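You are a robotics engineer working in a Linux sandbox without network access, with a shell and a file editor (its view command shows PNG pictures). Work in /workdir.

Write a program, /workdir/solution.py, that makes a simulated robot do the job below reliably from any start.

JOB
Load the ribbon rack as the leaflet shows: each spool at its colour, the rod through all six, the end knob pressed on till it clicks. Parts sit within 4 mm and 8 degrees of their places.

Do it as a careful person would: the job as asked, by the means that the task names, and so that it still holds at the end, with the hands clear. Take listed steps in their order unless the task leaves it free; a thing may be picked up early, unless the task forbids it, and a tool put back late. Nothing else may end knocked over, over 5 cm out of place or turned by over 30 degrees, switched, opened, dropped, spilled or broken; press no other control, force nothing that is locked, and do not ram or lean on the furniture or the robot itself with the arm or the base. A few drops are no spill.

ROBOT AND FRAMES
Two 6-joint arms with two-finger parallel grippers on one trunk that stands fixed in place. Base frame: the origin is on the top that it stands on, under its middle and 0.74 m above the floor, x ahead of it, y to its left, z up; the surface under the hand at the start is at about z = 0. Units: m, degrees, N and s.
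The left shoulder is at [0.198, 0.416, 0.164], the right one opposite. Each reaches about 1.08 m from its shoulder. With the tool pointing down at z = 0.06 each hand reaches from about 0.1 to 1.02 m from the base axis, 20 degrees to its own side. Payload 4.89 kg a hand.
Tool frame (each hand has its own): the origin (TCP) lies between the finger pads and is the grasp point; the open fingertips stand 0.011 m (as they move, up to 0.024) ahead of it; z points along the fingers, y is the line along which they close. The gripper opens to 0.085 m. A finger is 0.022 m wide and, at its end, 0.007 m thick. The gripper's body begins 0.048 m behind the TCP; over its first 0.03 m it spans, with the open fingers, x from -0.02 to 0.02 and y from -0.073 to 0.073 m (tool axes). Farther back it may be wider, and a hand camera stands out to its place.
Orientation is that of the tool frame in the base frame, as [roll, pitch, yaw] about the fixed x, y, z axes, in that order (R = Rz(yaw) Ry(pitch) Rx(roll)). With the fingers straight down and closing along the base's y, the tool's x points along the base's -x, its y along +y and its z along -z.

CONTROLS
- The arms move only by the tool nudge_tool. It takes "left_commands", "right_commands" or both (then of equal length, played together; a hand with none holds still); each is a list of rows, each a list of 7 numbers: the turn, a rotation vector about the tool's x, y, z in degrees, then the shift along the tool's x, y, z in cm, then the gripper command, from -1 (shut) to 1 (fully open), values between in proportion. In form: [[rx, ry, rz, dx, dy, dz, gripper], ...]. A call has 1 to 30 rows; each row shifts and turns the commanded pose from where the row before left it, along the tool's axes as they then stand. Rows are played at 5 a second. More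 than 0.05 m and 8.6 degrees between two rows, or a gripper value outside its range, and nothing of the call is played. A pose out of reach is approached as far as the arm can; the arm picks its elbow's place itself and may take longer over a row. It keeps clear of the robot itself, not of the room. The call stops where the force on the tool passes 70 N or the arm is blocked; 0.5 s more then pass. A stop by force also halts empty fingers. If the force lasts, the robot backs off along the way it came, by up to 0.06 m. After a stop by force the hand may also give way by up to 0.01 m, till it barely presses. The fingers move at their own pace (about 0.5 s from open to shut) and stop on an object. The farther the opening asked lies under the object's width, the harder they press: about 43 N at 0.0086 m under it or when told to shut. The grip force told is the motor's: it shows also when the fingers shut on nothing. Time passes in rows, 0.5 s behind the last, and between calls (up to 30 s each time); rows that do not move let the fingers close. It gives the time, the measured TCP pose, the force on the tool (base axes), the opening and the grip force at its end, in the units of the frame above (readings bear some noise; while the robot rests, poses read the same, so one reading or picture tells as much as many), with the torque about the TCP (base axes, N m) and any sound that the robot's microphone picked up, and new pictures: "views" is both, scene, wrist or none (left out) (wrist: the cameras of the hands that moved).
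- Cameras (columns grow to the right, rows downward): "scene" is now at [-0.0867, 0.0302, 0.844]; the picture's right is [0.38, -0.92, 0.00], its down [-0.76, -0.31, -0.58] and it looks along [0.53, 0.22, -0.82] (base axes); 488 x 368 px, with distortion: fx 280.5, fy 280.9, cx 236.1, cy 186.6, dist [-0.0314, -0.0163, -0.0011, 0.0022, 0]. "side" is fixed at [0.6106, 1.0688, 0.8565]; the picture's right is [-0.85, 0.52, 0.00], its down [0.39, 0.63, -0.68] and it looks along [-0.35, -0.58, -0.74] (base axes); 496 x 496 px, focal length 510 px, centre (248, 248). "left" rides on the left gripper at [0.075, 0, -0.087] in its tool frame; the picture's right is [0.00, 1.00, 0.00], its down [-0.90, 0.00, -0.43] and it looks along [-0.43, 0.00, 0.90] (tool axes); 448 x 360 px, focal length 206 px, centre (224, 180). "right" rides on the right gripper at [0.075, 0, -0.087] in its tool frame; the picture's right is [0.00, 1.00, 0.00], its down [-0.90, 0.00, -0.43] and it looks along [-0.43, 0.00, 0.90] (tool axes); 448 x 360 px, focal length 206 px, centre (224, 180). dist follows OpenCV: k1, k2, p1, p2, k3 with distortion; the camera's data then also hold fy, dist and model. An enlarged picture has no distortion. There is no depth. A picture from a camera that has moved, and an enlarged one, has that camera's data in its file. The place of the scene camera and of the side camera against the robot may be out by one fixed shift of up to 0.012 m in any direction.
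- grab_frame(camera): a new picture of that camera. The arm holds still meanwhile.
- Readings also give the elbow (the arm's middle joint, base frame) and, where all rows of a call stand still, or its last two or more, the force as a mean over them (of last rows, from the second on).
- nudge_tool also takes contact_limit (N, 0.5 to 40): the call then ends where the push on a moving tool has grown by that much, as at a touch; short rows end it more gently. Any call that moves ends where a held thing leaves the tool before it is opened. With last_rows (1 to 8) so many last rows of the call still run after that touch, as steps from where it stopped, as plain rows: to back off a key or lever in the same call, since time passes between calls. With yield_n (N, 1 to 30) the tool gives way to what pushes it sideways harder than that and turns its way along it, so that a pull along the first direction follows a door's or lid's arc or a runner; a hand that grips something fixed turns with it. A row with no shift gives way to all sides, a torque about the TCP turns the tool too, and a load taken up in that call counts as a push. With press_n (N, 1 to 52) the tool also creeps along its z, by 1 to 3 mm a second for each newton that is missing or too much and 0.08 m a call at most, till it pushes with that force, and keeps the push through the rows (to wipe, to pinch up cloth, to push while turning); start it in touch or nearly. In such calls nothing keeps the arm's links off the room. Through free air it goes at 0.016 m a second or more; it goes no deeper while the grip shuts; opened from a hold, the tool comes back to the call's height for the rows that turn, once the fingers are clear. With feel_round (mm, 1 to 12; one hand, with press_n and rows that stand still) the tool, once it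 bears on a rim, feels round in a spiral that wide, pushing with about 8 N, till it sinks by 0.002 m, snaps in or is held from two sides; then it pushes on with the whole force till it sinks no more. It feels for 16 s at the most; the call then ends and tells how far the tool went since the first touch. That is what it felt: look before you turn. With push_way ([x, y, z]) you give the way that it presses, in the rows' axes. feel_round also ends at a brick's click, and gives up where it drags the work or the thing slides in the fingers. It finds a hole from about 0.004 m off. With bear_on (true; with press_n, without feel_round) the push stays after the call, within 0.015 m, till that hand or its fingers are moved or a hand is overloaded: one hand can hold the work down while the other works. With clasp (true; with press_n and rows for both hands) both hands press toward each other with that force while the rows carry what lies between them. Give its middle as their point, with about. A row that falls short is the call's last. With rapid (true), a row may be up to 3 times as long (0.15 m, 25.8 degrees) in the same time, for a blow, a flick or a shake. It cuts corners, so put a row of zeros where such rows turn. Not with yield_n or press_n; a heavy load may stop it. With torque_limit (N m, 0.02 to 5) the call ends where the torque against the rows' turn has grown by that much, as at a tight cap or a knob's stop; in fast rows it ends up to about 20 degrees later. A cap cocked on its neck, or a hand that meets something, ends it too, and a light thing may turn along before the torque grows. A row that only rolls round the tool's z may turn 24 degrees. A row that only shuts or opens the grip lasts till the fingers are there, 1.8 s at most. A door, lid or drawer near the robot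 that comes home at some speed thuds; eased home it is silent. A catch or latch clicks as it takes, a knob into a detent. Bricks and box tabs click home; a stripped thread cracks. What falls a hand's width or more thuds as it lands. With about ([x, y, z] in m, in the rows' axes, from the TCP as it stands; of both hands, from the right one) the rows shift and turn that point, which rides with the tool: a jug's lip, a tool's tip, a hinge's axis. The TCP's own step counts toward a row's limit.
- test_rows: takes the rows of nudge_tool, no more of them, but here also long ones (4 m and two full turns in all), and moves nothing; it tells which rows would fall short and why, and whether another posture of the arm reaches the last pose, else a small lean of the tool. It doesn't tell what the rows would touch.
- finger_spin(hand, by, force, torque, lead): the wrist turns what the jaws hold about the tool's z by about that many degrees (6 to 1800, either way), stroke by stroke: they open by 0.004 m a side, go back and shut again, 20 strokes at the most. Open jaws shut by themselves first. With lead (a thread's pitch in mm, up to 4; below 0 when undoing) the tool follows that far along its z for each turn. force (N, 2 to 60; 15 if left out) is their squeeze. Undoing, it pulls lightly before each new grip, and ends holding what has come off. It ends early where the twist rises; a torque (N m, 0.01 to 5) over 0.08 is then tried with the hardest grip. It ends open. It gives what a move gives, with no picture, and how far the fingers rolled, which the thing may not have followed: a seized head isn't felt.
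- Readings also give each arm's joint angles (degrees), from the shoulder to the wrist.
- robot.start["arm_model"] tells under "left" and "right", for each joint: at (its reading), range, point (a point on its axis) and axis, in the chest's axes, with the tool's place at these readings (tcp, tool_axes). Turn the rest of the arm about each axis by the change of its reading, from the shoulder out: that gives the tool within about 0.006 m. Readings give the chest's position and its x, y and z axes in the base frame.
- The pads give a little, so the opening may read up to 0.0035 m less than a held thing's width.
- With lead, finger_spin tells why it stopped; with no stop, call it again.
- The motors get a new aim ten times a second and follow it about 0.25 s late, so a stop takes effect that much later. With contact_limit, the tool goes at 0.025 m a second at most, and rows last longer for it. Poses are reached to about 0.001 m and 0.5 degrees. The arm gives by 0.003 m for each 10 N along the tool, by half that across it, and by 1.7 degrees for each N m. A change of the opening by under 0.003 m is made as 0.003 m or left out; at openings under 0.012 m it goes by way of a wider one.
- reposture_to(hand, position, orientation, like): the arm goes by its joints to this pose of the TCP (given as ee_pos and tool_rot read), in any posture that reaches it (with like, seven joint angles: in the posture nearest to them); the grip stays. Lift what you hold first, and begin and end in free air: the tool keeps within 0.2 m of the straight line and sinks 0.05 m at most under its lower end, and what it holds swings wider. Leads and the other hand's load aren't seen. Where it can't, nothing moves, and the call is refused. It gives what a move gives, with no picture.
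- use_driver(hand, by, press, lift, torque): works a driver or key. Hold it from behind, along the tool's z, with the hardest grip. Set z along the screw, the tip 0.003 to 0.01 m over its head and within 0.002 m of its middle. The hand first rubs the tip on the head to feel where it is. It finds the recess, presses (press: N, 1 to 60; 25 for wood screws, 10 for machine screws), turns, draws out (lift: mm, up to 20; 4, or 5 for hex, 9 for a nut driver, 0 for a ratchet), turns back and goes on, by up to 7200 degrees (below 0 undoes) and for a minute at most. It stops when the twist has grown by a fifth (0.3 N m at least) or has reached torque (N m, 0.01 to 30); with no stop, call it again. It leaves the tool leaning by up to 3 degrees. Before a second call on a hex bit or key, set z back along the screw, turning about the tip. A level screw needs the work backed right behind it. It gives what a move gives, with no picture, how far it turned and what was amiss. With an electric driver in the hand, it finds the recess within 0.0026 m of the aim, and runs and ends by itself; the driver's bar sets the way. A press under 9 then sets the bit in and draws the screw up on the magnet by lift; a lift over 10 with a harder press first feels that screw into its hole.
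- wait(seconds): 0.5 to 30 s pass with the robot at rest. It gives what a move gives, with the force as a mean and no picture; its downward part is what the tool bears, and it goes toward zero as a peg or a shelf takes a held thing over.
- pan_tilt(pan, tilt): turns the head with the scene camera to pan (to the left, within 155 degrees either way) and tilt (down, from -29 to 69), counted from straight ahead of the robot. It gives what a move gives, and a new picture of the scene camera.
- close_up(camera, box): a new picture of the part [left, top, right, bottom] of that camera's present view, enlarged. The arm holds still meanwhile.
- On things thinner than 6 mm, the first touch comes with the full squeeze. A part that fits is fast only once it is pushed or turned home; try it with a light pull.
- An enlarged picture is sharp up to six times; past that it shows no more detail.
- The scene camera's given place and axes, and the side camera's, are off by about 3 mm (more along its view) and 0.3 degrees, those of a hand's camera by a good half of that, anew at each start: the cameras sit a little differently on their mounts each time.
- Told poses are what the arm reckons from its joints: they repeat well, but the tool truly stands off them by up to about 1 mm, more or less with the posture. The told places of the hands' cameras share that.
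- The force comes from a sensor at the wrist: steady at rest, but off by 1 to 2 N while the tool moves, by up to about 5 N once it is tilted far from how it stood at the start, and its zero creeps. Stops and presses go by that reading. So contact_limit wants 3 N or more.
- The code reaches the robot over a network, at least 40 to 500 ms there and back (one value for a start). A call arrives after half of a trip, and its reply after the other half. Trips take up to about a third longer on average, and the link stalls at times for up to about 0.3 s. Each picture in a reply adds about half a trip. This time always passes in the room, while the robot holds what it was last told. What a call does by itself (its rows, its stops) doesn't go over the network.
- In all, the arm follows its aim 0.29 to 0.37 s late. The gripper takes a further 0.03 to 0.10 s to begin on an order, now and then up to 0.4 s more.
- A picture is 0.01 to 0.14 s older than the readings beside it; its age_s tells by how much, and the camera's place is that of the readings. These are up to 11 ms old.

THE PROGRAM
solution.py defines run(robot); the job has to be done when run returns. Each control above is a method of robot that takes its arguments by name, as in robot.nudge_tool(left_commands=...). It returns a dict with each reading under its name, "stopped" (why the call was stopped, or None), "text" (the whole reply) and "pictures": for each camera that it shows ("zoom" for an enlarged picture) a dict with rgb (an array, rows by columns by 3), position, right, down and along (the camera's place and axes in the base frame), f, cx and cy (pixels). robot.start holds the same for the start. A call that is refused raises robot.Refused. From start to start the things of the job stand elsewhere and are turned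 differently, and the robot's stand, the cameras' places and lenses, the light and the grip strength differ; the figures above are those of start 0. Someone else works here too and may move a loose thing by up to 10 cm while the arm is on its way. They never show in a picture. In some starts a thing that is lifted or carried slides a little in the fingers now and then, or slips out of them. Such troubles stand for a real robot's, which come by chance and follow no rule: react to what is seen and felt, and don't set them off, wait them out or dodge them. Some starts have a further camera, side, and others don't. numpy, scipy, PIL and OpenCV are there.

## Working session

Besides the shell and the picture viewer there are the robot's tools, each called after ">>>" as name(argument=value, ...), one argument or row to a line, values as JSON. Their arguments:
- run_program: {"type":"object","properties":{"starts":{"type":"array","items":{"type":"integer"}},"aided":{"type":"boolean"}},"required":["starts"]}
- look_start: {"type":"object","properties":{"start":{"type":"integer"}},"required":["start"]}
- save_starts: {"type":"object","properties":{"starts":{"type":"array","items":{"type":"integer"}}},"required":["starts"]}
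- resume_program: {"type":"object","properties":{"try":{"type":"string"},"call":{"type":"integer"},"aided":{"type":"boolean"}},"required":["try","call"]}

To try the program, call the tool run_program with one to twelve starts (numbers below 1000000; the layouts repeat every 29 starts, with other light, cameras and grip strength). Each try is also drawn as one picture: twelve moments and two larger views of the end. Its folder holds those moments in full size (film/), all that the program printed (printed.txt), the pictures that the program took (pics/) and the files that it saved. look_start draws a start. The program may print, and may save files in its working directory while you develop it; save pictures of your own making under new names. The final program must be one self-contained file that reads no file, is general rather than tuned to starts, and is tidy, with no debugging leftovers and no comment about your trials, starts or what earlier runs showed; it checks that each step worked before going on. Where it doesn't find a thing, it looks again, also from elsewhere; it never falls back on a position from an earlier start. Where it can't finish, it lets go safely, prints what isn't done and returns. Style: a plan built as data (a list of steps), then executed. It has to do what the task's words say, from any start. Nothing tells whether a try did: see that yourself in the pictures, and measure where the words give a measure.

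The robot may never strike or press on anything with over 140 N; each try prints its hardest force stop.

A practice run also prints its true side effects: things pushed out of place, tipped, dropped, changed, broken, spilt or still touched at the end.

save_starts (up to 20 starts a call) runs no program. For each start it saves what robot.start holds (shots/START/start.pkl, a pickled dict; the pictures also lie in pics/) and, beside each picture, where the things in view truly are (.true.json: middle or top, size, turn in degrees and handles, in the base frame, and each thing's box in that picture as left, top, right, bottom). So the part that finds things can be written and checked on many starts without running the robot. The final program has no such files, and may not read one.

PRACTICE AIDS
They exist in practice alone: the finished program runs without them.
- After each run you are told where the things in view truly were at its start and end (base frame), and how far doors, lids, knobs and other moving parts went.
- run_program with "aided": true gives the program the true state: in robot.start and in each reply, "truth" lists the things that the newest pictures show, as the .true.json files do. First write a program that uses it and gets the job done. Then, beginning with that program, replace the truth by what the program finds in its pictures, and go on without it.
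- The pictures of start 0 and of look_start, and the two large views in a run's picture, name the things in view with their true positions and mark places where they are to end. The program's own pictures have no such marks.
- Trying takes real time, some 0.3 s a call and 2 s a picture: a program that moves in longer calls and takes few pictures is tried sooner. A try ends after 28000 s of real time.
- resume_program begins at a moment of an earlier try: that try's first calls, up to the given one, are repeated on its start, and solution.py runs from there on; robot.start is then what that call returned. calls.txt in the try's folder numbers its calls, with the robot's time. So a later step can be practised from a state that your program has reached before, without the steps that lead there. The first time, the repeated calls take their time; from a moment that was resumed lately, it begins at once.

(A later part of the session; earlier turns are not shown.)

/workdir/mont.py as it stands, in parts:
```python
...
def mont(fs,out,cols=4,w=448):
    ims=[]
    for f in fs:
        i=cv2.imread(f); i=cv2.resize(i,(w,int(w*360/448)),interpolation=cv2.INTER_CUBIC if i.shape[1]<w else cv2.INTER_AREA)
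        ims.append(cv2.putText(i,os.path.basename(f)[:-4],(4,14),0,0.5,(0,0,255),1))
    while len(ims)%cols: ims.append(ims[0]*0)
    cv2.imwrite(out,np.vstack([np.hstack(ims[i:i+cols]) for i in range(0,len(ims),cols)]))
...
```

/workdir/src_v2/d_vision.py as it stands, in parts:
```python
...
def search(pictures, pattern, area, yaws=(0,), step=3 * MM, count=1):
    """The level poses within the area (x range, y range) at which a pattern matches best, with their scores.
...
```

```bash
cd /workdir && sed -n '/== press the knob/,$p' runs/016_start85/log.txt | cut -c1-215 | awk '!/^    fit/ || /found \[[0-9.]+\]$/' | grep -v 'right x1 at.*w 0.0  $' | head -150
```

```text
== press the knob on at the red end (call 300, cpu 15)
  #301 t=611.2   left x1 at [417.7, 58.5, 360.0] miss [-1.0, 0.5, -0.7] 0.22deg F [-0.2, 0.6, -0.6] w 46.4  
  #302 t=614.4   right x11 at [553.6, -546.6, 360.3] miss [0.9, 3.3, -0.4] 0.34deg F [-0.3, 0.1, -1.4] w 46.0  
  #303 t=620.2   left x24 at [421.7, -99.7, 119.7] miss [-1.2, 0.7, -0.7] 0.44deg F [-0.7, 4.5, -1.5] w 46.4  
  #304 t=None close_up {'camera': 'left', 'box': [179, 215, 268, 287]}   
    locate knob: [421.3, -87.2, 20.0] z[0.0, -0.0, -1.0] yaw 0.0 ERR [-0.7, -0.2, 0.0] true yaw 35.0 tilt 0
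  #305 t=623.0  {'cl': 5.0} left x6 at [422.7, -99.2, 95.1] miss [0.0, 1.5, -0.3] 0.49deg F [-0.9, 4.0, -0.8] w 46.4  
  #306 t=626.4  {'cl': 5.0} left x12 at [422.3, -99.1, 34.3] miss [-0.4, 1.6, -1.1] 0.49deg F [-0.8, 4.4, -0.9] w 46.4  
  #307 t=627.5  {'cl': 5.0} left x1 at [422.8, -100.3, 35.5] miss [-0.2, 1.4, -0.7] 0.49deg F [-0.8, 4.3, -1.2] w 46.4  
  #308 t=629.5   left x1 at [422.8, -100.3, 35.3] miss [-0.2, 1.4, -0.9] 0.49deg F [-0.6, 4.6, -1.1] w 22.0  
  #309 t=630.9   left x2 at [422.9, -100.3, 65.6] miss [-0.1, 1.4, -0.6] 0.50deg F [-1.0, 4.4, -1.5] w 22.0  
  #310 t=632.2   right x1 at [553.5, -546.6, 360.3] miss [0.8, 3.3, -0.4] 0.23deg F [-0.5, 0.0, -1.4] w 30.0  
  #311 t=636.1   left x14 at [498.8, 164.7, 360.2] miss [-1.3, 1.5, -0.5] 0.59deg F [-0.1, 0.1, -0.9] w 22.0  
  #312 t=639.4   right x11 at [334.8, -293.7, 191.5] miss [-0.1, 2.4, 0.9] 0.25deg F [-0.5, -0.7, -0.4] w 30.0  
  #313 t=None close_up {'camera': 'right', 'box': [111, 28, 307, 186]}   
    fit [305.4, -135.4, 53.2] z[-0.218, 0.976, 0.0] yaw -77.4 moved [-0.0, -0.3, -0.1] found [0.97]
    fit [305.4, -135.4, 53.2] z[-0.218, 0.976, 0.0] yaw -77.4 moved [-2.2, 9.4, -0.1] found [0.98]
    fit [308.4, -148.8, 53.3] z[-0.218, 0.976, 0.0] yaw -77.4 moved [-1.4, 5.7, -0.0] found [0.16]
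    fit [311.9, -164.3, 53.3] z[-0.218, 0.976, 0.0] yaw -77.4 moved [0.0, 0.0, 0.0] found [0.0]
  #315 t=647.1   right x24 at [365.2, -398.0, 148.7] miss [0.5, 2.5, -0.8] 0.24deg F [-0.3, 0.7, -0.7] w 0.0  
  #316 t=651.7  {'cl': 5.0} right x18 at [365.3, -398.0, 65.0] miss [0.6, 2.5, 0.5] 0.10deg F [-0.9, -0.3, -0.7] w 0.0  
  #317 t=653.9  {'cl': 5.0} right x6 at [362.5, -387.3, 65.3] miss [0.3, 2.0, 0.8] 0.01deg F [-0.8, -3.7, -0.2] w 0.0  
  #318 t=657.7   left x14 at [309.1, -220.0, 167.7] miss [0.2, 0.7, -1.1] 0.37deg F [0.1, 0.7, -0.4] w 22.0  
  #319 t=None close_up {'camera': 'left', 'box': [163, 81, 282, 177]}   
  #320 t=662.3   left x15 at [295.6, -89.0, 96.4] miss [-0.1, 1.8, -0.1] 0.29deg F [1.4, -1.8, -1.9] w 22.0  
  #321 t=None close_up {'camera': 'left', 'box': [178, 178, 277, 257]}   
    fit [297.6, -103.3, 83.3] z[0.228, -0.973, 0.031] yaw 13.4 moved [-1.4, 0.6, 0.1] found [0.88]
  #322 t=665.0  {'cl': 5.0} left x6 at [296.6, -90.5, 66.9] miss [-0.6, 1.3, 0.0] 0.52deg F [0.9, -1.8, -1.2] w 22.0  
  #323 t=666.6  {'cl': 5.0} left x3 at [300.0, -102.4, 66.7] miss [0.2, 1.1, -0.2] 0.61deg F [1.3, -1.9, -1.7] w 22.0  
  #324 t=667.8  {'cl': 5.0} left x1 at [299.6, -103.1, 66.8] miss [-0.1, 1.3, -0.2] 0.61deg F [1.4, -1.4, -2.2] w 22.0  
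  #325 t=668.9  {'cl': 5.0} left x1 at [299.6, -103.1, 66.7] miss [-0.2, 1.6, -0.4] 0.61deg F [1.3, -1.5, -2.2] w 22.0  
  #326 t=670.1  {'cl': 5.0} left x1 at [299.0, -104.1, 66.7] miss [-0.9, 1.0, -0.6] 0.61deg F [1.2, -1.6, -1.9] w 22.0  
  #327 t=673.2  {'cl': 4.0} left x10 at [302.8, -119.1, 66.9] miss [-1.1, 3.5, -0.4] 0.61deg F [1.1, -1.4, -1.4] w 22.0 STOP touch 
  #347 t=697.6   left x8 at [303.1, -119.1, 66.2] miss [0.0, -0.1, -1.1] 0.17deg F [0.9, -1.9, -1.7] w 22.0 right x8 at [362.3, -386.8, 65.0] miss [0.1, 2.5, 0.5] 0.10deg F [0.2, -2.6, -1.1] w 0.0  
  #348 t=699.7   left x6 at [297.2, -92.7, 66.1] miss [-0.0, -0.9, -0.8] 0.17deg F [0.9, -1.8, -1.6] w 22.0  
  #349 t=704.6   left x19 at [309.9, -219.3, 167.0] miss [1.1, -0.6, -1.8] 0.45deg F [0.4, 1.1, -0.8] w 22.0  
  #350 t=None close_up {'camera': 'left', 'box': [164, 80, 284, 176]}   
  #351 t=709.2   left x15 at [296.8, -92.7, 94.4] miss [-0.4, -1.2, -1.0] 0.38deg F [1.1, -2.0, -1.7] w 22.0  
  #352 t=None close_up {'camera': 'left', 'box': [176, 178, 274, 257]}   
    fit [297.4, -100.6, 80.9] z[0.228, -0.97, 0.087] yaw 13.8 moved [-1.3, 5.9, 0.2] found [0.93]
  #353 t=712.2  {'cl': 5.0} left x7 at [298.8, -99.3, 64.7] miss [0.0, -0.6, -1.2] 0.46deg F [0.4, -1.4, -1.7] w 22.0  
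  #354 t=713.8  {'cl': 5.0} left x3 at [301.7, -110.6, 64.7] miss [0.3, -0.2, -1.2] 0.46deg F [0.5, -1.1, -1.6] w 22.0  
  #355 t=714.9  {'cl': 5.0} left x1 at [301.7, -110.6, 64.8] miss [0.6, -0.3, -2.0] 0.46deg F [0.7, -1.1, -1.6] w 22.0  
  #356 t=716.0  {'cl': 5.0} left x1 at [300.7, -110.1, 65.8] miss [-0.2, 0.0, -1.7] 0.46deg F [0.7, -1.0, -1.6] w 22.0  
  #357 t=717.2  {'cl': 5.0} left x1 at [301.7, -110.3, 65.8] miss [0.4, 0.0, -1.8] 0.46deg F [1.0, -1.1, -1.3] w 22.0  
  #358 t=719.6  {'cl': 4.0} left x9 at [303.9, -122.1, 66.8] miss [-1.4, 5.8, -0.8] 0.46deg F [0.4, -1.3, -1.1] w 22.0 STOP touch 
  #377 t=743.3   left x8 at [304.0, -122.7, 66.6] miss [0.0, -0.6, -1.0] 0.46deg F [0.8, -1.8, 0.7] w 22.0 right x8 at [362.0, -387.4, 64.7] miss [-0.2, 1.9, 0.2] 0.10deg F [-0.1, -2.9, 0.6] w 0.0  
  #378 t=745.3   left x5 at [298.8, -98.9, 64.8] miss [0.0, -0.2, -1.1] 0.46deg F [0.3, -1.9, -1.5] w 22.0  
  #379 t=750.1   left x19 at [309.3, -218.9, 167.2] miss [0.4, -0.5, -1.6] 0.25deg F [-0.1, 0.4, -0.6] w 22.0  
  #380 t=None close_up {'camera': 'left', 'box': [164, 80, 283, 176]}   
  #381 t=754.8   left x15 at [299.1, -99.6, 96.8] miss [0.4, -0.5, -2.1] 0.47deg F [0.6, -1.6, -1.3] w 22.0  
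  #382 t=None close_up {'camera': 'left', 'box': [174, 173, 276, 255]}   
    fit [299.3, -105.2, 83.9] z[0.227, -0.974, 0.011] yaw 13.2 moved [-0.1, 1.1, 1.2] found [0.91]
  #383 t=757.7  {'cl': 5.0} left x7 at [299.0, -100.2, 66.4] miss [0.1, 0.2, -1.3] 0.47deg F [0.5, -1.5, -1.3] w 22.0  
  #384 t=759.2  {'cl': 5.0} left x3 at [301.2, -112.0, 66.1] miss [-0.3, 0.1, -1.6] 0.45deg F [0.5, -1.0, -1.5] w 22.0  
  #385 t=760.5  {'cl': 5.0} left x1 at [302.3, -112.5, 67.5] miss [0.6, -0.3, -1.4] 0.47deg F [0.1, -1.2, -1.5] w 22.0  
  #386 t=761.6  {'cl': 5.0} left x1 at [301.4, -112.1, 67.3] miss [0.3, -0.2, -1.8] 0.47deg F [1.0, -1.1, -1.4] w 22.0  
  #387 t=762.8  {'cl': 5.0} left x1 at [301.4, -112.2, 67.3] miss [0.3, -0.3, -2.1] 0.47deg F [0.8, -1.0, -1.2] w 22.0  
  #388 t=765.6  {'cl': 4.0} left x9 at [304.9, -126.2, 67.3] miss [-0.2, 3.3, -2.1] 0.47deg F [0.5, -1.1, -1.4] w 22.0 STOP touch 
  #405 t=786.8   left x7 at [304.7, -126.9, 68.3] miss [0.3, -0.5, -1.1] 0.11deg F [0.5, -0.6, -2.5] w 22.0 right x7 at [362.3, -387.5, 65.0] miss [0.1, 1.8, 0.5] 0.10deg F [0.3, -3.4, -0.9] w 0.0  
!! TROUBLE the knob does not click
== let go (call 405, cpu 16)
  #406 t=788.7 wait {'seconds': 1.0}   
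  #407 t=790.9  {'cl': 20.0} left x6 at [299.0, -100.0, 67.3] miss [0.1, 0.4, -0.4] 0.11deg F [0.5, -1.9, -1.4] w 22.0  
  #408 t=794.8  {'cl': 15.0} left x15 at [298.9, -100.1, 137.2] miss [0.0, 0.3, -0.5] 0.11deg F [0.6, -1.7, -1.7] w 22.0  
  #409 t=796.4  {'cl': 20.0} right x3 at [364.9, -398.6, 64.8] miss [0.2, 1.9, 0.3] 0.20deg F [-0.8, -0.4, -0.7] w 0.0  
  #410 t=800.3  {'cl': 15.0} right x15 at [364.6, -398.2, 135.4] miss [-0.1, 2.3, 0.9] 0.10deg F [-1.1, -0.8, -1.3] w 0.0  
  #411 t=803.3   right x10 at [552.9, -548.4, 360.0] miss [0.2, 1.5, -0.7] 0.23deg F [-1.0, 0.1, -0.9] w 0.0  
  #412 t=806.7   left x12 at [421.9, -101.3, 61.5] miss [-1.1, 0.4, 0.3] 0.26deg F [-1.6, 4.1, -1.3] w 22.0  
  #413 t=808.4  {'cl': 4.0} left x4 at [422.5, -101.0, 44.2] miss [-0.5, 0.7, 0.0] 0.23deg F [-1.3, 4.1, -1.4] w 22.0  
  #414 t=811.1  {'cl': 4.0} left x8 at [422.4, -101.2, 31.5] miss [-0.6, 0.5, 3.3] 0.23deg F [-1.5, 4.0, -0.3] w 22.0 STOP touch 
  #415 t=812.4   left x1 at [422.4, -101.1, 31.4] miss [-0.6, 0.6, -0.1] 0.23deg F [-1.5, 4.1, -0.9] w 46.0  
  #416 t=814.0   left x3 at [422.3, -101.1, 46.8] miss [-0.7, 0.6, 0.3] 0.23deg F [-1.5, 4.1, -1.8] w 46.0  
  #417 t=815.7   left x4 at [422.6, -101.3, 116.2] miss [-0.4, 0.4, -0.3] 0.25deg F [-1.3, 3.8, -1.6] w 46.0  
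== take the hands clear (call 417, cpu 16)
  #418 t=818.8   left x10 at [498.5, 163.6, 360.9] miss [-1.6, 0.4, 0.2] 0.32deg F [-0.1, -0.3, -0.4] w 46.0  
  #419 t=820.6   left x1 at [498.6, 163.6, 360.9] miss [-1.5, 0.4, 0.2] 0.25deg F [-0.3, -0.2, -0.4] w 84.8  
  #420 t=822.4   right x4 at [569.4, -415.2, 359.8] miss [-0.1, 2.7, -0.9] 0.13deg F [-0.4, -0.9, -0.4] w 0.0  
  #421 t=824.4   right x1 at [568.9, -416.2, 359.8] miss [-0.6, 1.7, -0.9] 0.37deg F [-0.3, -0.6, -0.5] w 85.3  
== find the board (call 421, cpu 16)
== find the rack (call 421, cpu 16)
  #422 t=826.8   right x7 at [331.8, -433.2, 353.2] miss [-0.4, 1.3, 0.0] 0.30deg F [-0.4, -0.8, -1.2] w 85.3  
  #423 t=None close_up {'camera': 'right', 'box': [66, 0, 357, 234]}   
  #424 t=829.6   left x7 at [331.2, -35.3, 353.5] miss [-1.0, -0.8, 0.3] 0.32deg F [-0.2, 0.5, -0.7] w 84.8  
  #425 t=None close_up {'camera': 'left', 'box': [68, 0, 358, 233]}   
    locate rack: [331.3, -250.3, 9.0] z[0.0, 0.0, 1.0] yaw -77.4 ERR [-1.0, 0.5, 0.0] true yaw -77.0 tilt 0
== check the left camera (call 425, cpu 16)
== check the right camera (call 425, cpu 16)
== find the parts (call 425, cpu 16)
  #426 t=832.5   right x6 at [342.2, -242.1, 227.6] miss [-1.6, 1.1, 0.4] 0.14deg F [-1.3, -0.8, -0.5] w 85.3  
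  #427 t=None close_up {'camera': 'right', 'box': [124, 48, 317, 204]}   
    fit [313.8, -172.2, 50.6] z[0.212, -0.977, -0.003] yaw 102.4 moved [-0.2, 0.6, 0.0] found [0.44]
    fit [320.8, -203.3, 50.6] z[0.219, -0.976, 0.015] yaw -77.4 moved [-0.2, 0.9, 0.0] found [0.68]
    fit [327.3, -234.0, 50.6] z[0.222, -0.975, 0.002] yaw -77.3 moved [-0.7, 1.6, -0.0] found [0.88]
    fit [336.8, -265.3, 50.7] z[0.227, -0.974, -0.02] yaw 102.8 moved [1.7, 1.8, 0.1] found [0.83]
    fit [344.4, -299.7, 50.7] z[0.195, -0.977, 0.091] yaw -78.1 moved [2.3, -1.3, 0.1] found [0.8]
    fit [349.6, -329.2, 50.6] z[0.224, -0.974, 0.014] yaw -77.2 moved [0.6, 0.7, -0.0] found [0.59]
  #428 t=835.8   right x8 at [334.2, -294.4, 190.6] miss [-0.7, 1.0, -0.0] 0.17deg F [-1.0, -0.5, -1.0] w 85.3  
  #429 t=None close_up {'camera': 'right', 'box': [110, 29, 306, 186]}   
    fit [305.4, -133.8, 53.2] z[-0.218, 0.976, 0.0] yaw -77.4 moved [0.2, -0.2, -0.1] found [0.96]
    fit [305.5, -133.8, 53.2] z[-0.218, 0.976, 0.0] yaw -77.4 moved [-1.9, 9.6, -0.1] found [0.96]
    fit [307.7, -144.0, 53.3] z[-0.218, 0.976, 0.0] yaw -77.4 moved [-1.8, 9.1, -0.0] found [0.25]
    fit [311.7, -162.9, 53.3] z[-0.218, 0.976, 0.0] yaw -77.4 moved [0.0, 0.0, 0.0] found [0.0]
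  #430 t=839.0   right x8 at [332.0, -444.6, 353.2] miss [-0.2, 0.9, 0.0] 0.41deg F [-1.2, 0.0, -0.9] w 85.3  
  #431 t=None close_up {'camera': 'right', 'box': [87, 0, 376, 232]}   
  #432 t=None close_up {'camera': 'left', 'box': [68, 0, 359, 233]}   
    locate knob: [419.9, -88.4, 20.0] z[0.0, -0.0, -1.0] yaw 0.0 ERR [-1.1, 0.6, 0.0] true yaw 42.0 tilt 0
== stand the rack where both ends can be reached (call 432, cpu 17)
== put the red spool at its dot (call 432, cpu 17)
== put the orange spool at its dot (call 432, cpu 17)
== put the yellow spool at its dot (call 432, cpu 17)
== put the green spool at its dot (call 432, cpu 17)
== put the blue spool at its dot (call 432, cpu 17)
== put the purple spool at its dot (call 432, cpu 17)
== check the six spools (call 432, cpu 17)
== start the rod in the purple end (call 432, cpu 17)
== push the rod through (call 432, cpu 17)
== press the knob on at the red end (call 432, cpu 17)
  #433 t=841.8   left x1 at [331.5, -34.8, 353.5] miss [-0.7, -0.3, 0.3] 0.22deg F [-0.3, 0.5, -1.0] w 46.0  
  #434 t=845.4   left x13 at [420.3, -101.8, 120.4] miss [-1.0, 0.1, -0.0] 0.44deg F [-1.3, 4.1, -1.1] w 46.0  
  #435 t=None close_up {'camera': 'left', 'box': [179, 214, 268, 286]}   
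    locate knob: [420.2, -89.9, 20.0] z[0.0, -0.0, -1.0] yaw 0.0 ERR [-0.8, -0.9, 0.0] true yaw 42.0 tilt 0
  #436 t=848.1  {'cl': 5.0} left x6 at [420.4, -103.3, 94.6] miss [-1.2, 0.1, -0.8] 0.50deg F [-0.9, 4.2, -1.4] w 46.0  
  #437 t=851.6  {'cl': 5.0} left x12 at [421.0, -102.3, 34.6] miss [-0.6, 1.1, -0.8] 0.50deg F [-1.3, 3.6, -1.5] w 46.0  
  #438 t=852.8  {'cl': 5.0} left x1 at [421.6, -104.0, 35.7] miss [-0.5, 0.1, -0.3] 0.36deg F [-1.2, 4.0, -1.4] w 46.0  
  #439 t=854.3   left x1 at [421.5, -103.9, 35.7] miss [-0.6, 0.2, -0.3] 0.42deg F [-1.7, 4.1, -1.3] w 21.6  
  #440 t=855.6   left x2 at [421.3, -103.2, 65.4] miss [-0.8, 0.9, -0.6] 0.38deg F [-1.4, 3.9, -1.6] w 21.6  
  #441 t=857.2   right x1 at [332.1, -444.5, 353.0] miss [-0.1, 1.0, -0.2] 0.37deg F [-1.2, 0.2, -1.0] w 30.4  
  #442 t=860.4   left x11 at [499.0, 163.5, 360.5] miss [-1.1, 0.3, -0.2] 0.45deg F [-0.4, 0.1, -1.3] w 21.6  
  #443 t=863.1   right x8 at [333.8, -293.6, 190.9] miss [-0.9, 1.1, 0.3] 0.30deg F [-1.4, -0.6, -0.7] w 30.0  
  #444 t=None close_up {'camera': 'right', 'box': [111, 29, 306, 187]}   
    fit [305.2, -133.9, 53.2] z[-0.219, 0.976, 0.0] yaw -77.4 moved [0.3, -0.3, -0.1] found [0.95]
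    fit [305.2, -133.9, 53.2] z[-0.219, 0.976, 0.0] yaw -77.4 moved [-1.9, 9.5, -0.1] found [0.95]
    fit [307.6, -145.0, 53.3] z[-0.219, 0.976, 0.0] yaw -77.4 moved [-1.7, 8.2, -0.0] found [0.22]
    fit [311.5, -162.9, 53.3] z[-0.219, 0.976, 0.0] yaw -77.4 moved [0.0, 0.0, 0.0] found [0.0]
  #446 t=870.9   right x24 at [363.1, -398.3, 148.4] miss [-1.3, 0.7, -1.1] 0.32deg F [-0.7, -0.7, -1.1] w 0.0  
  #447 t=875.5  {'cl': 5.0} right x18 at [363.3, -398.1, 63.6] miss [-1.1, 0.9, -0.9] 0.32deg F [-0.5, -0.2, -0.7] w 0.0  
  #448 t=877.6  {'cl': 5.0} right x6 at [360.8, -387.5, 64.4] miss [-1.1, 0.3, -0.1] 0.23deg F [-0.9, -3.5, -0.4] w 0.0  
  #449 t=881.5   left x14 at [308.1, -218.9, 168.6] miss [-0.4, 0.4, -0.2] 0.14deg F [0.0, 0.2, -1.3] w 21.6  
  #450 t=None close_up {'camera': 'left', 'box': [164, 81, 282, 176]}   
  #451 t=886.2   left x15 at [295.1, -89.1, 97.5] miss [-0.5, 1.2, 0.1] 0.41deg F [0.8, -2.2, -2.0] w 21.6  
  #452 t=None close_up {'camera': 'left', 'box': [179, 177, 277, 256]}   
    fit [297.3, -104.6, 83.5] z[0.223, -0.975, -0.013] yaw 12.8 moved [-1.5, -0.3, 0.2] found [0.83]
  #453 t=889.1  {'cl': 5.0} left x7 at [295.8, -89.0, 67.6] miss [-1.3, 0.9, 0.5] 0.31deg F [0.8, -2.2, -1.6] w 21.6  
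  #454 t=890.7  {'cl': 5.0} left x3 at [298.7, -101.2, 67.1] miss [-1.1, 0.4, 0.0] 0.31deg F [0.6, -2.5, -1.8] w 21.6  
  #455 t=891.8  {'cl': 5.0} left x1 at [299.9, -101.2, 67.2] miss [-0.6, 0.6, 0.2] 0.34deg F [0.6, -2.1, -1.8] w 21.6  
  #456 t=893.0  {'cl': 5.0} left x1 at [299.9, -101.2, 67.2] miss [-0.5, 0.9, 0.2] 0.31deg F [0.7, -1.9, -1.7] w 21.6  
  #457 t=894.1  {'cl': 5.0} left x1 at [299.3, -102.1, 67.1] miss [-0.9, 0.3, 0.2] 0.31deg F [0.7, -1.9, -1.9] w 21.6  
  #458 t=897.1  {'cl': 4.0} left x9 at [302.7, -117.9, 67.1] miss [-1.5, 2.0, 0.2] 0.31deg F [0.5, -2.1, -1.8] w 21.6 STOP touch 
  #467 t=907.5   left x1 at [304.2, -122.8, 67.0] miss [-1.8, 5.4, 0.1] 1.16deg F [-3.6, 18.8, -1.5] w 21.6 right x1 at [361.2, -386.3, 64.9] miss [0.9, -5.5, 0.4] 0.61deg F [3.8, -22.6, -1.2] w 0.0  ['heard: snap']
```

```bash
cd /workdir && grep -E '#(32[7-9]|33[0-9]|34[0-7]|35[89]|36[0-9]|37[0-7]|45[89]|46[0-9]) ' runs/016_start85/log.txt | sed 's/miss//g; s/ x1 at//g' | cut -c1-200; grep -A1 -E '#(319|350|380|450) ' runs/016_start85/log.txt | cut -c1-200; ls runs/016_start85/pics | tail -22
```

```text
  #327 t=673.2  {'cl': 4.0} left x10 at [302.8, -119.1, 66.9]  [-1.1, 3.5, -0.4] 0.61deg F [1.1, -1.4, -1.4] w 22.0 STOP touch 
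  #328 t=674.3   left [303.1, -119.5, 66.9]  [-0.2, 0.7, -0.4] 0.64deg F [0.3, 2.8, -0.9] w 22.0 right [362.5, -387.2, 65.1]  [0.5, 1.3, 0.6] 0.01deg F [0.2, -6.1, -1.0] w 0.0  
  #329 t=675.5   left [302.9, -119.6, 66.9]  [-0.7, 1.8, -0.4] 0.69deg F [0.1, 5.0, -1.2] w 22.0 right [362.4, -387.2, 65.1]  [0.6, 0.5, 0.6] 0.10deg F [0.6, -6.2, -1.1] w 0.0  
  #330 t=676.6   left [303.1, -119.6, 66.7]  [-0.7, 2.9, -0.6] 0.74deg F [-1.5, 7.4, -0.9] w 22.0 right [362.5, -386.9, 65.3]  [0.8, 0.0, 0.8] 0.20deg F [1.3, -10.7, -0.8] w 0.0  
  #331 t=677.8   left [303.6, -120.1, 66.5]  [-0.5, 3.6, -0.8] 0.80deg F [-3.0, 11.1, 0.1] w 22.0 right [362.6, -387.2, 65.5]  [1.1, -1.0, 1.0] 0.30deg F [2.2, -13.7, -1.0] w 0.0  
  #332 t=678.9   left [303.7, -120.4, 66.4]  [-0.7, 4.5, -0.9] 0.95deg F [-3.0, 13.2, 0.5] w 22.0 right [362.5, -387.2, 65.4]  [1.2, -1.8, 0.9] 0.41deg F [2.6, -16.0, -1.2] w 0.0  
  #333 t=680.1   left [303.5, -121.6, 66.4]  [-1.1, 4.5, -0.9] 1.02deg F [-2.3, 14.2, 0.1] w 22.0 right [362.7, -386.5, 65.8]  [1.6, -1.9, 1.3] 0.51deg F [3.2, -18.1, -1.0] w 0.0  
  #334 t=681.2   left [303.7, -121.7, 66.4]  [-1.2, 5.5, -0.9] 0.91deg F [-2.9, 17.3, 0.9] w 22.0 right [362.7, -386.5, 65.7]  [1.7, -2.7, 1.2] 0.51deg F [3.2, -18.4, -1.0] w 0.0  
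  #335 t=682.4   left [304.7, -123.7, 65.9]  [-0.5, 4.7, -1.4] 0.79deg F [-2.2, 15.2, 0.2] w 22.0 right [362.3, -385.4, 65.6]  [1.5, -2.4, 1.1] 0.51deg F [3.0, -19.1, -1.5] w 0.0  
  #336 t=683.5   left [304.6, -123.8, 65.9]  [-0.8, 5.8, -1.4] 0.91deg F [-3.0, 17.8, 1.1] w 22.0 right [362.4, -385.3, 66.1]  [1.8, -3.0, 1.6] 0.71deg F [3.9, -22.1, -1.2] w 0.0  
  #337 t=684.7   left [304.7, -124.1, 65.9]  [-1.0, 6.6, -1.4] 1.08deg F [-4.6, 21.9, 1.1] w 22.0 right [362.4, -385.3, 65.8]  [2.0, -3.8, 1.3] 0.71deg F [3.9, -22.8, -1.2] w 0.0  
  #338 t=685.9   left [304.8, -124.2, 66.0]  [-1.2, 7.7, -1.3] 1.18deg F [-6.7, 26.8, 2.0] w 22.0 right [362.4, -385.3, 65.9]  [2.1, -4.6, 1.4] 0.90deg F [5.2, -27.4, -1.1] w 0.0  
  #339 t=687.0   left [304.8, -124.2, 66.0]  [-1.4, 8.9, -1.3] 1.29deg F [-5.9, 30.0, 2.1] w 22.0 right [362.4, -385.3, 65.9]  [2.3, -5.4, 1.4] 0.90deg F [5.1, -27.7, -1.0] w 0.0  
  #340 t=688.2   left [304.9, -124.6, 66.0]  [-1.6, 9.6, -1.3] 1.48deg F [-7.3, 33.6, 2.9] w 22.0 right [362.6, -385.5, 65.9]  [2.7, -6.4, 1.4] 1.10deg F [6.5, -32.9, -1.3] w 0.0  
  #341 t=689.3   left [304.9, -124.7, 66.0]  [-1.8, 10.7, -1.3] 1.50deg F [-7.4, 34.4, 3.0] w 22.0 right [363.4, -385.6, 66.2]  [3.7, -7.2, 1.7] 1.20deg F [6.9, -35.3, -1.1] w 0.0  
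  #342 t=690.5   left [305.0, -124.7, 66.3]  [-2.0, 11.9, -1.0] 1.70deg F [-9.0, 38.3, 4.1] w 22.0 right [363.4, -385.6, 66.5]  [3.8, -8.0, 2.0] 1.21deg F [8.0, -37.4, -1.2] w 0.0  
  #343 t=691.6   left [305.0, -124.9, 66.3]  [-2.3, 12.9, -1.0] 1.80deg F [-10.0, 42.3, 5.0] w 22.0 right [363.3, -385.7, 66.3]  [3.9, -8.9, 1.8] 1.42deg F [8.7, -42.5, -1.1] w 0.0  
  #344 t=692.8   left [305.0, -125.0, 66.4]  [-2.5, 13.9, -0.9] 2.01deg F [-9.5, 45.7, 5.3] w 22.0 right [363.5, -385.6, 67.3]  [4.3, -9.6, 2.8] 1.52deg F [8.9, -44.8, -2.1] w 0.0  
  #345 t=693.9   left [305.1, -125.2, 66.4]  [-2.7, 14.9, -0.9] 2.09deg F [-10.9, 49.5, 5.7] w 22.0 right [363.5, -385.7, 67.4]  [4.5, -10.5, 2.9] 1.61deg F [9.8, -47.3, -2.4] w 0.0  
  #346 t=695.0   left [305.0, -125.6, 66.5]  [-3.1, 15.7, -0.8] 2.21deg F [-9.9, 52.5, 5.8] w 22.0 right [363.9, -385.8, 67.2]  [5.0, -11.3, 2.7] 1.72deg F [11.3, -52.4, -1.7] w 0.0  
  #347 t=697.6   left x8 at [303.1, -119.1, 66.2]  [0.0, -0.1, -1.1] 0.17deg F [0.9, -1.9, -1.7] w 22.0 right x8 at [362.3, -386.8, 65.0]  [0.1, 2.5, 0.5] 0.10deg F [0.2, -2.6, -1.1] w 0.0  
  #358 t=719.6  {'cl': 4.0} left x9 at [303.9, -122.1, 66.8]  [-1.4, 5.8, -0.8] 0.46deg F [0.4, -1.3, -1.1] w 22.0 STOP touch 
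  #359 t=720.8   left [303.5, -122.6, 67.0]  [-0.7, 0.7, -0.6] 0.46deg F [0.7, -0.3, -0.8] w 22.0 right [362.2, -386.4, 65.0]  [0.2, 2.1, 0.5] 0.10deg F [-0.5, -1.3, -0.9] w 0.0  
  #360 t=722.0   left [304.0, -122.8, 67.2]  [-0.5, 1.7, -0.4] 0.46deg F [0.1, 3.4, 1.4] w 22.0 right [362.1, -386.3, 65.0]  [0.3, 1.4, 0.5] 0.01deg F [0.7, -4.6, -1.3] w 0.0  
  #361 t=723.2   left [303.9, -124.4, 67.2]  [-0.9, 1.2, -0.4] 0.46deg F [-0.1, 2.9, 1.2] w 22.0 right [362.2, -385.5, 65.1]  [0.5, 1.4, 0.6] 0.01deg F [0.1, -5.7, -0.4] w 0.0  
  #362 t=724.4   left [304.1, -124.8, 67.3]  [-0.9, 2.0, -0.3] 0.41deg F [-2.1, 7.2, 2.2] w 22.0 right [362.1, -385.6, 65.2]  [0.6, 0.6, 0.7] 0.10deg F [0.9, -6.9, -1.2] w 0.0  
  #363 t=725.6   left [304.2, -124.8, 67.2]  [-1.1, 3.2, -0.4] 0.45deg F [-2.2, 8.5, 2.3] w 22.0 right [361.8, -385.6, 65.4]  [0.5, -0.2, 0.9] 0.30deg F [1.5, -10.3, -1.4] w 0.0  
  #364 t=726.8   left [304.4, -125.0, 67.2]  [-1.2, 4.2, -0.4] 0.65deg F [-3.2, 16.1, 3.2] w 22.0 right [362.1, -385.5, 65.2]  [1.0, -0.9, 0.7] 0.30deg F [1.7, -13.3, -0.5] w 0.0  
  #365 t=728.0   left [304.5, -125.1, 67.2]  [-1.3, 5.2, -0.4] 0.58deg F [-3.4, 16.2, 3.1] w 22.0 right [361.7, -385.6, 65.4]  [0.7, -1.8, 0.9] 0.41deg F [3.4, -15.4, -2.0] w 0.0  
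  #366 t=729.1   left [304.6, -125.3, 67.2]  [-1.5, 6.2, -0.4] 0.87deg F [-5.0, 20.8, 4.0] w 22.0 right [361.8, -385.6, 65.4]  [1.0, -2.6, 0.9] 0.50deg F [2.6, -18.3, -0.1] w 0.0  
  #367 t=730.3   left [304.7, -125.5, 67.2]  [-1.6, 7.2, -0.4] 1.00deg F [-4.4, 23.4, 4.3] w 22.0 right [362.2, -385.7, 65.4]  [1.6, -3.4, 0.9] 0.61deg F [2.1, -21.7, -0.7] w 0.0  
  #368 t=731.4   left [304.9, -125.9, 67.4]  [-1.7, 7.9, -0.2] 1.17deg F [-5.8, 27.7, 4.7] w 22.0 right [362.4, -385.9, 65.4]  [2.0, -4.4, 0.9] 0.71deg F [4.4, -23.9, -1.3] w 0.0  
  #369 t=732.5   left [305.1, -126.3, 67.5]  [-1.8, 8.7, -0.1] 1.35deg F [-7.7, 32.6, 5.4] w 22.0 right [362.4, -385.9, 65.7]  [2.1, -5.2, 1.2] 0.90deg F [5.4, -28.9, -1.9] w 0.0  
  #370 t=733.7   left [305.0, -126.5, 67.2]  [-2.1, 9.7, -0.4] 1.35deg F [-8.4, 33.5, 5.6] w 22.0 right [362.4, -386.0, 65.7]  [2.3, -6.1, 1.2] 1.10deg F [6.8, -32.6, -2.4] w 0.0  
  #371 t=734.9   left [305.1, -126.7, 67.2]  [-2.3, 10.7, -0.4] 1.57deg F [-9.8, 38.0, 6.4] w 22.0 right [362.8, -386.0, 65.8]  [2.9, -6.9, 1.3] 1.20deg F [6.8, -35.8, -3.4] w 0.0  
  #372 t=736.1   left [305.2, -126.9, 67.3]  [-2.5, 11.6, -0.3] 1.70deg F [-9.1, 40.8, 6.8] w 22.0 right [363.1, -386.1, 66.1]  [3.4, -7.7, 1.6] 1.31deg F [7.8, -40.3, -3.0] w 0.0  
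  #373 t=737.2   left [305.3, -127.0, 67.3]  [-2.6, 12.7, -0.3] 1.85deg F [-10.8, 45.0, 7.7] w 22.0 right [363.0, -386.1, 66.6]  [3.4, -8.5, 2.1] 1.42deg F [9.3, -41.9, -3.4] w 0.0  
  #374 t=738.4   left [305.1, -127.3, 67.5]  [-3.1, 13.6, -0.1] 1.98deg F [-9.7, 47.5, 8.1] w 22.0 right [363.4, -386.3, 66.4]  [4.0, -9.5, 1.9] 1.52deg F [9.2, -45.6, -3.0] w 0.0  
  #375 t=739.5   left [305.2, -127.6, 67.5]  [-3.3, 14.4, -0.1] 2.16deg F [-11.5, 51.6, 9.0] w 22.0 right [363.3, -386.5, 66.2]  [4.1, -10.5, 1.7] 1.61deg F [10.1, -47.6, -3.5] w 0.0  
  #376 t=740.7   left [305.2, -127.7, 67.6]  [-3.5, 15.5, -0.0] 2.29deg F [-10.6, 55.0, 9.6] w 22.0 right [363.5, -386.4, 67.4]  [4.5, -11.2, 2.9] 1.81deg F [10.9, -52.1, -2.3] w 0.0  
  #377 t=743.3   left x8 at [304.0, -122.7, 66.6]  [0.0, -0.6, -1.0] 0.46deg F [0.8, -1.8, 0.7] w 22.0 right x8 at [362.0, -387.4, 64.7]  [-0.2, 1.9, 0.2] 0.10deg F [-0.1, -2.9, 0.6] w 0.0  
  #458 t=897.1  {'cl': 4.0} left x9 at [302.7, -117.9, 67.1]  [-1.5, 2.0, 0.2] 0.31deg F [0.5, -2.1, -1.8] w 21.6 STOP touch 
  #459 t=898.3   left [303.1, -118.3, 67.2]  [-0.8, 0.6, 0.3] 0.34deg F [-0.4, 1.8, -1.4] w 21.6 right [360.9, -387.4, 64.3]  [-0.8, -0.4, -0.2] 0.16deg F [0.2, -5.9, -0.8] w 0.0  
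  #460 t=899.5   left [303.0, -118.6, 67.3]  [-1.2, 1.4, 0.4] 0.42deg F [-1.1, 4.9, -1.4] w 21.6 right [361.1, -387.3, 64.4]  [-0.5, -1.0, -0.1] 0.12deg F [0.8, -8.6, -1.1] w 0.0  
  #461 t=900.7   left [303.5, -118.6, 67.0]  [-1.0, 2.6, 0.1] 0.47deg F [-1.9, 7.2, -2.1] w 21.6 right [360.8, -387.1, 64.5]  [-0.6, -1.6, -0.0] 0.16deg F [1.3, -10.6, -1.0] w 0.0  
  #462 t=901.8   left [303.0, -119.5, 66.5]  [-1.7, 2.9, -0.4] 0.68deg F [-2.5, 11.1, -1.2] w 21.6 right [361.4, -387.5, 64.8]  [0.2, -2.8, 0.3] 0.32deg F [1.8, -14.1, -1.2] w 0.0  
  #463 t=903.0   left [303.4, -119.9, 66.8]  [-1.6, 3.6, -0.1] 0.94deg F [-2.5, 13.4, -2.0] w 21.6 right [361.0, -387.6, 64.3]  [-0.0, -3.7, -0.2] 0.32deg F [2.6, -16.3, -1.2] w 0.0  
  #464 t=904.1   left [303.7, -120.9, 66.5]  [-1.5, 3.8, -0.4] 0.95deg F [-2.7, 14.6, -1.3] w 21.6 right [361.1, -387.1, 64.9]  [0.2, -4.0, 0.4] 0.41deg F [2.4, -17.4, -1.5] w 0.0  
  #465 t=905.2   left [303.6, -121.4, 66.5]  [-1.9, 4.5, -0.4] 1.07deg F [-3.0, 16.6, -2.0] w 21.6 right [361.3, -387.1, 64.6]  [0.6, -4.7, 0.1] 0.41deg F [2.6, -18.7, -1.3] w 0.0  
  #466 t=906.4   left [303.9, -121.8, 66.6]  [-1.9, 5.3, -0.3] 1.07deg F [-4.0, 17.4, -1.8] w 21.6 right [361.2, -386.5, 64.9]  [0.7, -4.9, 0.4] 0.51deg F [3.5, -21.2, -1.3] w 0.0  
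  #467 t=907.5   left [304.2, -122.8, 67.0]  [-1.8, 5.4, 0.1] 1.16deg F [-3.6, 18.8, -1.5] w 21.6 right [361.2, -386.3, 64.9]  [0.9, -5.5, 0.4] 0.61deg F [3.8, -22.6, -1.2] w 0.0  ['heard: snap']
  #468 t=909.3   left x4 at [303.2, -119.3, 67.3]  [-0.5, -1.6, 0.4] 0.40deg F [1.2, -3.8, -3.4] w 21.6 right x4 at [361.2, -387.0, 64.5]  [-0.7, 0.8, -0.0] 0.32deg F [-0.6, -0.6, -1.2] w 0.0  
  #469 t=910.7   left [302.5, -117.8, 67.2]  [-1.2, -0.1, 0.3] 0.40deg F [1.0, -2.0, -1.7] w 45.6  
  #319 t=None close_up {'camera': 'left', 'box': [163, 81, 282, 177]}   
    fit [331.5, -250.1, 9.0] z[0.0, 0.0, 1.0] yaw -77.3 moved [-0.0, 2.0, 0.0] found [1.0, 1.0, 1.0, 1.0]
--
  #350 t=None close_up {'camera': 'left', 'box': [164, 80, 284, 176]}   
    fit [331.6, -249.8, 9.0] z[0.0, 0.0, 1.0] yaw -77.3 moved [0.0, 0.3, 0.0] found [1.0, 1.0, 1.0, 1.0]
--
  #380 t=None close_up {'camera': 'left', 'box': [164, 80, 283, 176]}   
    fit [331.5, -250.3, 9.0] z[0.0, 0.0, 1.0] yaw -77.3 moved [-0.0, -0.4, 0.0] found [1.0, 1.0, 1.0, 1.0]
--
  #450 t=None close_up {'camera': 'left', 'box': [164, 81, 282, 176]}   
    fit [331.7, -249.9, 9.0] z[0.0, 0.0, 1.0] yaw -77.4 moved [0.5, 0.8, 0.0] found [1.0, 1.0, 1.0, 1.0]
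474_zoom.json
474_zoom.png
476_zoom.json
476_zoom.png
478_zoom.json
478_zoom.png
480_zoom.json
480_zoom.png
483_zoom.json
483_zoom.png
484_zoom.json
484_zoom.png
487_zoom.json
487_zoom.png
496_zoom.json
496_zoom.png
502_zoom.json
502_zoom.png
505_zoom.json
505_zoom.png
529_zoom.json
529_zoom.png
```

```bash
cd /workdir && ls runs/016_start58/pics | grep png | tr '\n' ' '; echo; grep -n 'close_up\|grab_frame' runs/016_start58/calls.txt | awk '{print $1}' | tr '\n' ' '; cat mont.py; sed -n '/#262 /,/#266 /p' runs/016_start58/log.txt | cut -c1-200;  grep -n 'left x' runs/016_start58/log.txt | awk -F'#' '{split($2,a," "); if (a[1]>245 && a[1]<265) print}' | cut -c1-200
```

```text
000_left.png 000_right.png 000_scene.png 000_side.png 004_right.png 007_left.png 009_zoom.png 012_zoom.png 014_zoom.png 017_zoom.png 019_zoom.png 022_zoom.png 024_zoom.png 028_zoom.png 033_zoom.png 037_zoom.png 040_zoom.png 042_zoom.png 046_zoom.png 049_zoom.png 051_zoom.png 055_zoom.png 058_zoom.png 074_zoom.png 083_zoom.png 097_zoom.png 113_zoom.png 121_zoom.png 134_zoom.png 136_zoom.png 151_zoom.png 160_zoom.png 173_zoom.png 189_zoom.png 197_zoom.png 209_zoom.png 223_zoom.png 231_zoom.png 244_zoom.png 259_zoom.png 268_zoom.png 279_zoom.png 281_zoom.png 292_zoom.png 294_zoom.png 306_zoom.png 316_zoom.png 318_zoom.png 320_zoom.png 323_zoom.png 327_zoom.png 329_zoom.png 335_zoom.png 350_zoom.png 355_zoom.png 364_zoom.png 371_zoom.png 373_zoom.png 390_zoom.png 392_zoom.png 394_zoom.png 397_zoom.png 400_zoom.png 402_zoom.png 406_zoom.png 417_zoom.png 424_zoom.png 426_zoom.png 451_zoom.png 
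3:3 5:5 7:7 9:9 11:11 13:13 15:15 17:17 19:19 22:22 25:25 28:28 30:30 32:32 35:35 37:37 39:39 42:42 44:44 57:57 64:64 76:76 89:89 96:96 107:107 109:109 122:122 130:130 142:142 156:156 163:163 174:174 187:187 194:194 206:206 220:220 228:228 239:239 241:241 251:251 253:253 264:264 273:273 275:275 277:277 280:280 283:283 285:285 291:291 305:305 309:309 318:318 324:324 326:326 342:342 344:344 346:346 349:349 352:352 354:354 357:357 368:368 374:374 376:376 400:400 import sys,cv2,numpy as np,glob,os
def mont(fs,out,cols=4,w=448):
    ims=[]
    for f in fs:
        i=cv2.imread(f); i=cv2.resize(i,(w,int(w*360/448)),interpolation=cv2.INTER_CUBIC if i.shape[1]<w else cv2.INTER_AREA)
        ims.append(cv2.putText(i,os.path.basename(f)[:-4],(4,14),0,0.5,(0,0,255),1))
    while len(ims)%cols: ims.append(ims[0]*0)
    cv2.imwrite(out,np.vstack([np.hstack(ims[i:i+cols]) for i in range(0,len(ims),cols)]))
if __name__=='__main__':
    run=sorted(glob.glob('runs/*'+sys.argv[1]+'*'))[-1]
    fs=[f for f in sorted(glob.glob(run+'/pics/*.png')) if not os.path.basename(f).startswith('000')]
    sel=eval('fs['+sys.argv[2]+']') if len(sys.argv)>2 else fs
    print(run,len(fs))
    mont(sel,'v/a.png',int(sys.argv[3]) if len(sys.argv)>3 else 4,int(sys.argv[4]) if len(sys.argv)>4 else 448)
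  #262 t=499.4   right x3 at [295.4, 167.3, 119.6] miss [-0.7, 0.2, -0.5] 0.20deg F [-0.2, -0.5, -0.8] w 30.1  
== push the rod through (call 262, cpu 13)
  #263 t=500.9   right x3 at [295.7, 238.6, 190.4] miss [-1.4, 0.8, -0.2] 0.45deg F [0.0, -0.7, -0.5] w 30.1  
  #264 t=None close_up {'camera': 'right', 'box': [51, 0, 332, 226]}   
    fit [343.8, 328.7, 9.0] z[0.0, 0.0, 1.0] yaw -106.9 moved [0.6, 2.4, 0.0] found [0.0, 0.38, 1.0, 1.0]
!! TROUBLE the rack is not where it was
== let go (call 264, cpu 13)
  #265 t=502.9 wait {'seconds': 1.0}   
  #266 t=506.8  {'cl': 15.0} left x15 at [376.8, 439.0, 136.2] miss [-0.6, -1.8, 1.2] 0.23deg F [0.1, -0.8, 0.0] w 30.1  
318:  #250 t=474.0   left x4 at [317.6, 206.2, 165.5] miss [-0.7, -1.3, 0.4] 0.24deg F [0.3, 0.0, 0.0] w 67.9  
320:  #252 t=476.1   left x4 at [262.5, 220.1, 166.7] miss [-0.5, -2.3, 0.6] 0.22deg F [0.2, -0.5, -0.4] w 67.9  
324:  #254 t=477.9   left x1 at [262.6, 220.0, 166.6] miss [-0.4, -2.4, 0.5] 0.10deg F [0.2, -0.2, -0.6] w 30.1  
325:  #255 t=482.2   left x17 at [379.6, 447.1, 149.7] miss [-0.1, -1.4, -0.3] 0.23deg F [0.6, -0.3, 0.1] w 30.1  
326:  #256 t=486.6  {'cl': 5.0} left x18 at [379.4, 447.0, 65.9] miss [-0.3, -1.5, 0.9] 0.23deg F [0.0, -0.5, 0.0] w 30.1  
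327:  #257 t=488.3  {'cl': 5.0} left x4 at [377.3, 439.4, 65.8] miss [-0.1, -1.4, 0.8] 0.23deg F [0.6, 0.1, -0.3] w 30.1  
```

```bash
cd /workdir && cat > pic.py <<'E'
"""pic.py RUN call [call ...]: montage of the pictures taken at these calls"""
import sys, glob, os, re
from mont import mont
def picture_of(run, call):
    calls = [int(l.split()[0]) for l in open(f'/workdir/runs/{run}/calls.txt') if re.search('close_up|grab_frame', l)]
    fs = [f for f in sorted(glob.glob(f'/workdir/runs/{run}/pics/*.png')) if not os.path.basename(f).startswith('000')]
    return fs[calls[-len(fs):].index(call)]
if __name__ == '__main__':
    fs = [picture_of(sys.argv[1], int(c)) for c in sys.argv[2:]]
    print(fs); mont(fs, 'v/a.png', min(3, len(fs)), 520)
E
python3 pic.py 016_start58 264 326 376
```

```text
['/workdir/runs/016_start58/pics/306_zoom.png', '/workdir/runs/016_start58/pics/373_zoom.png', '/workdir/runs/016_start58/pics/426_zoom.png']
```

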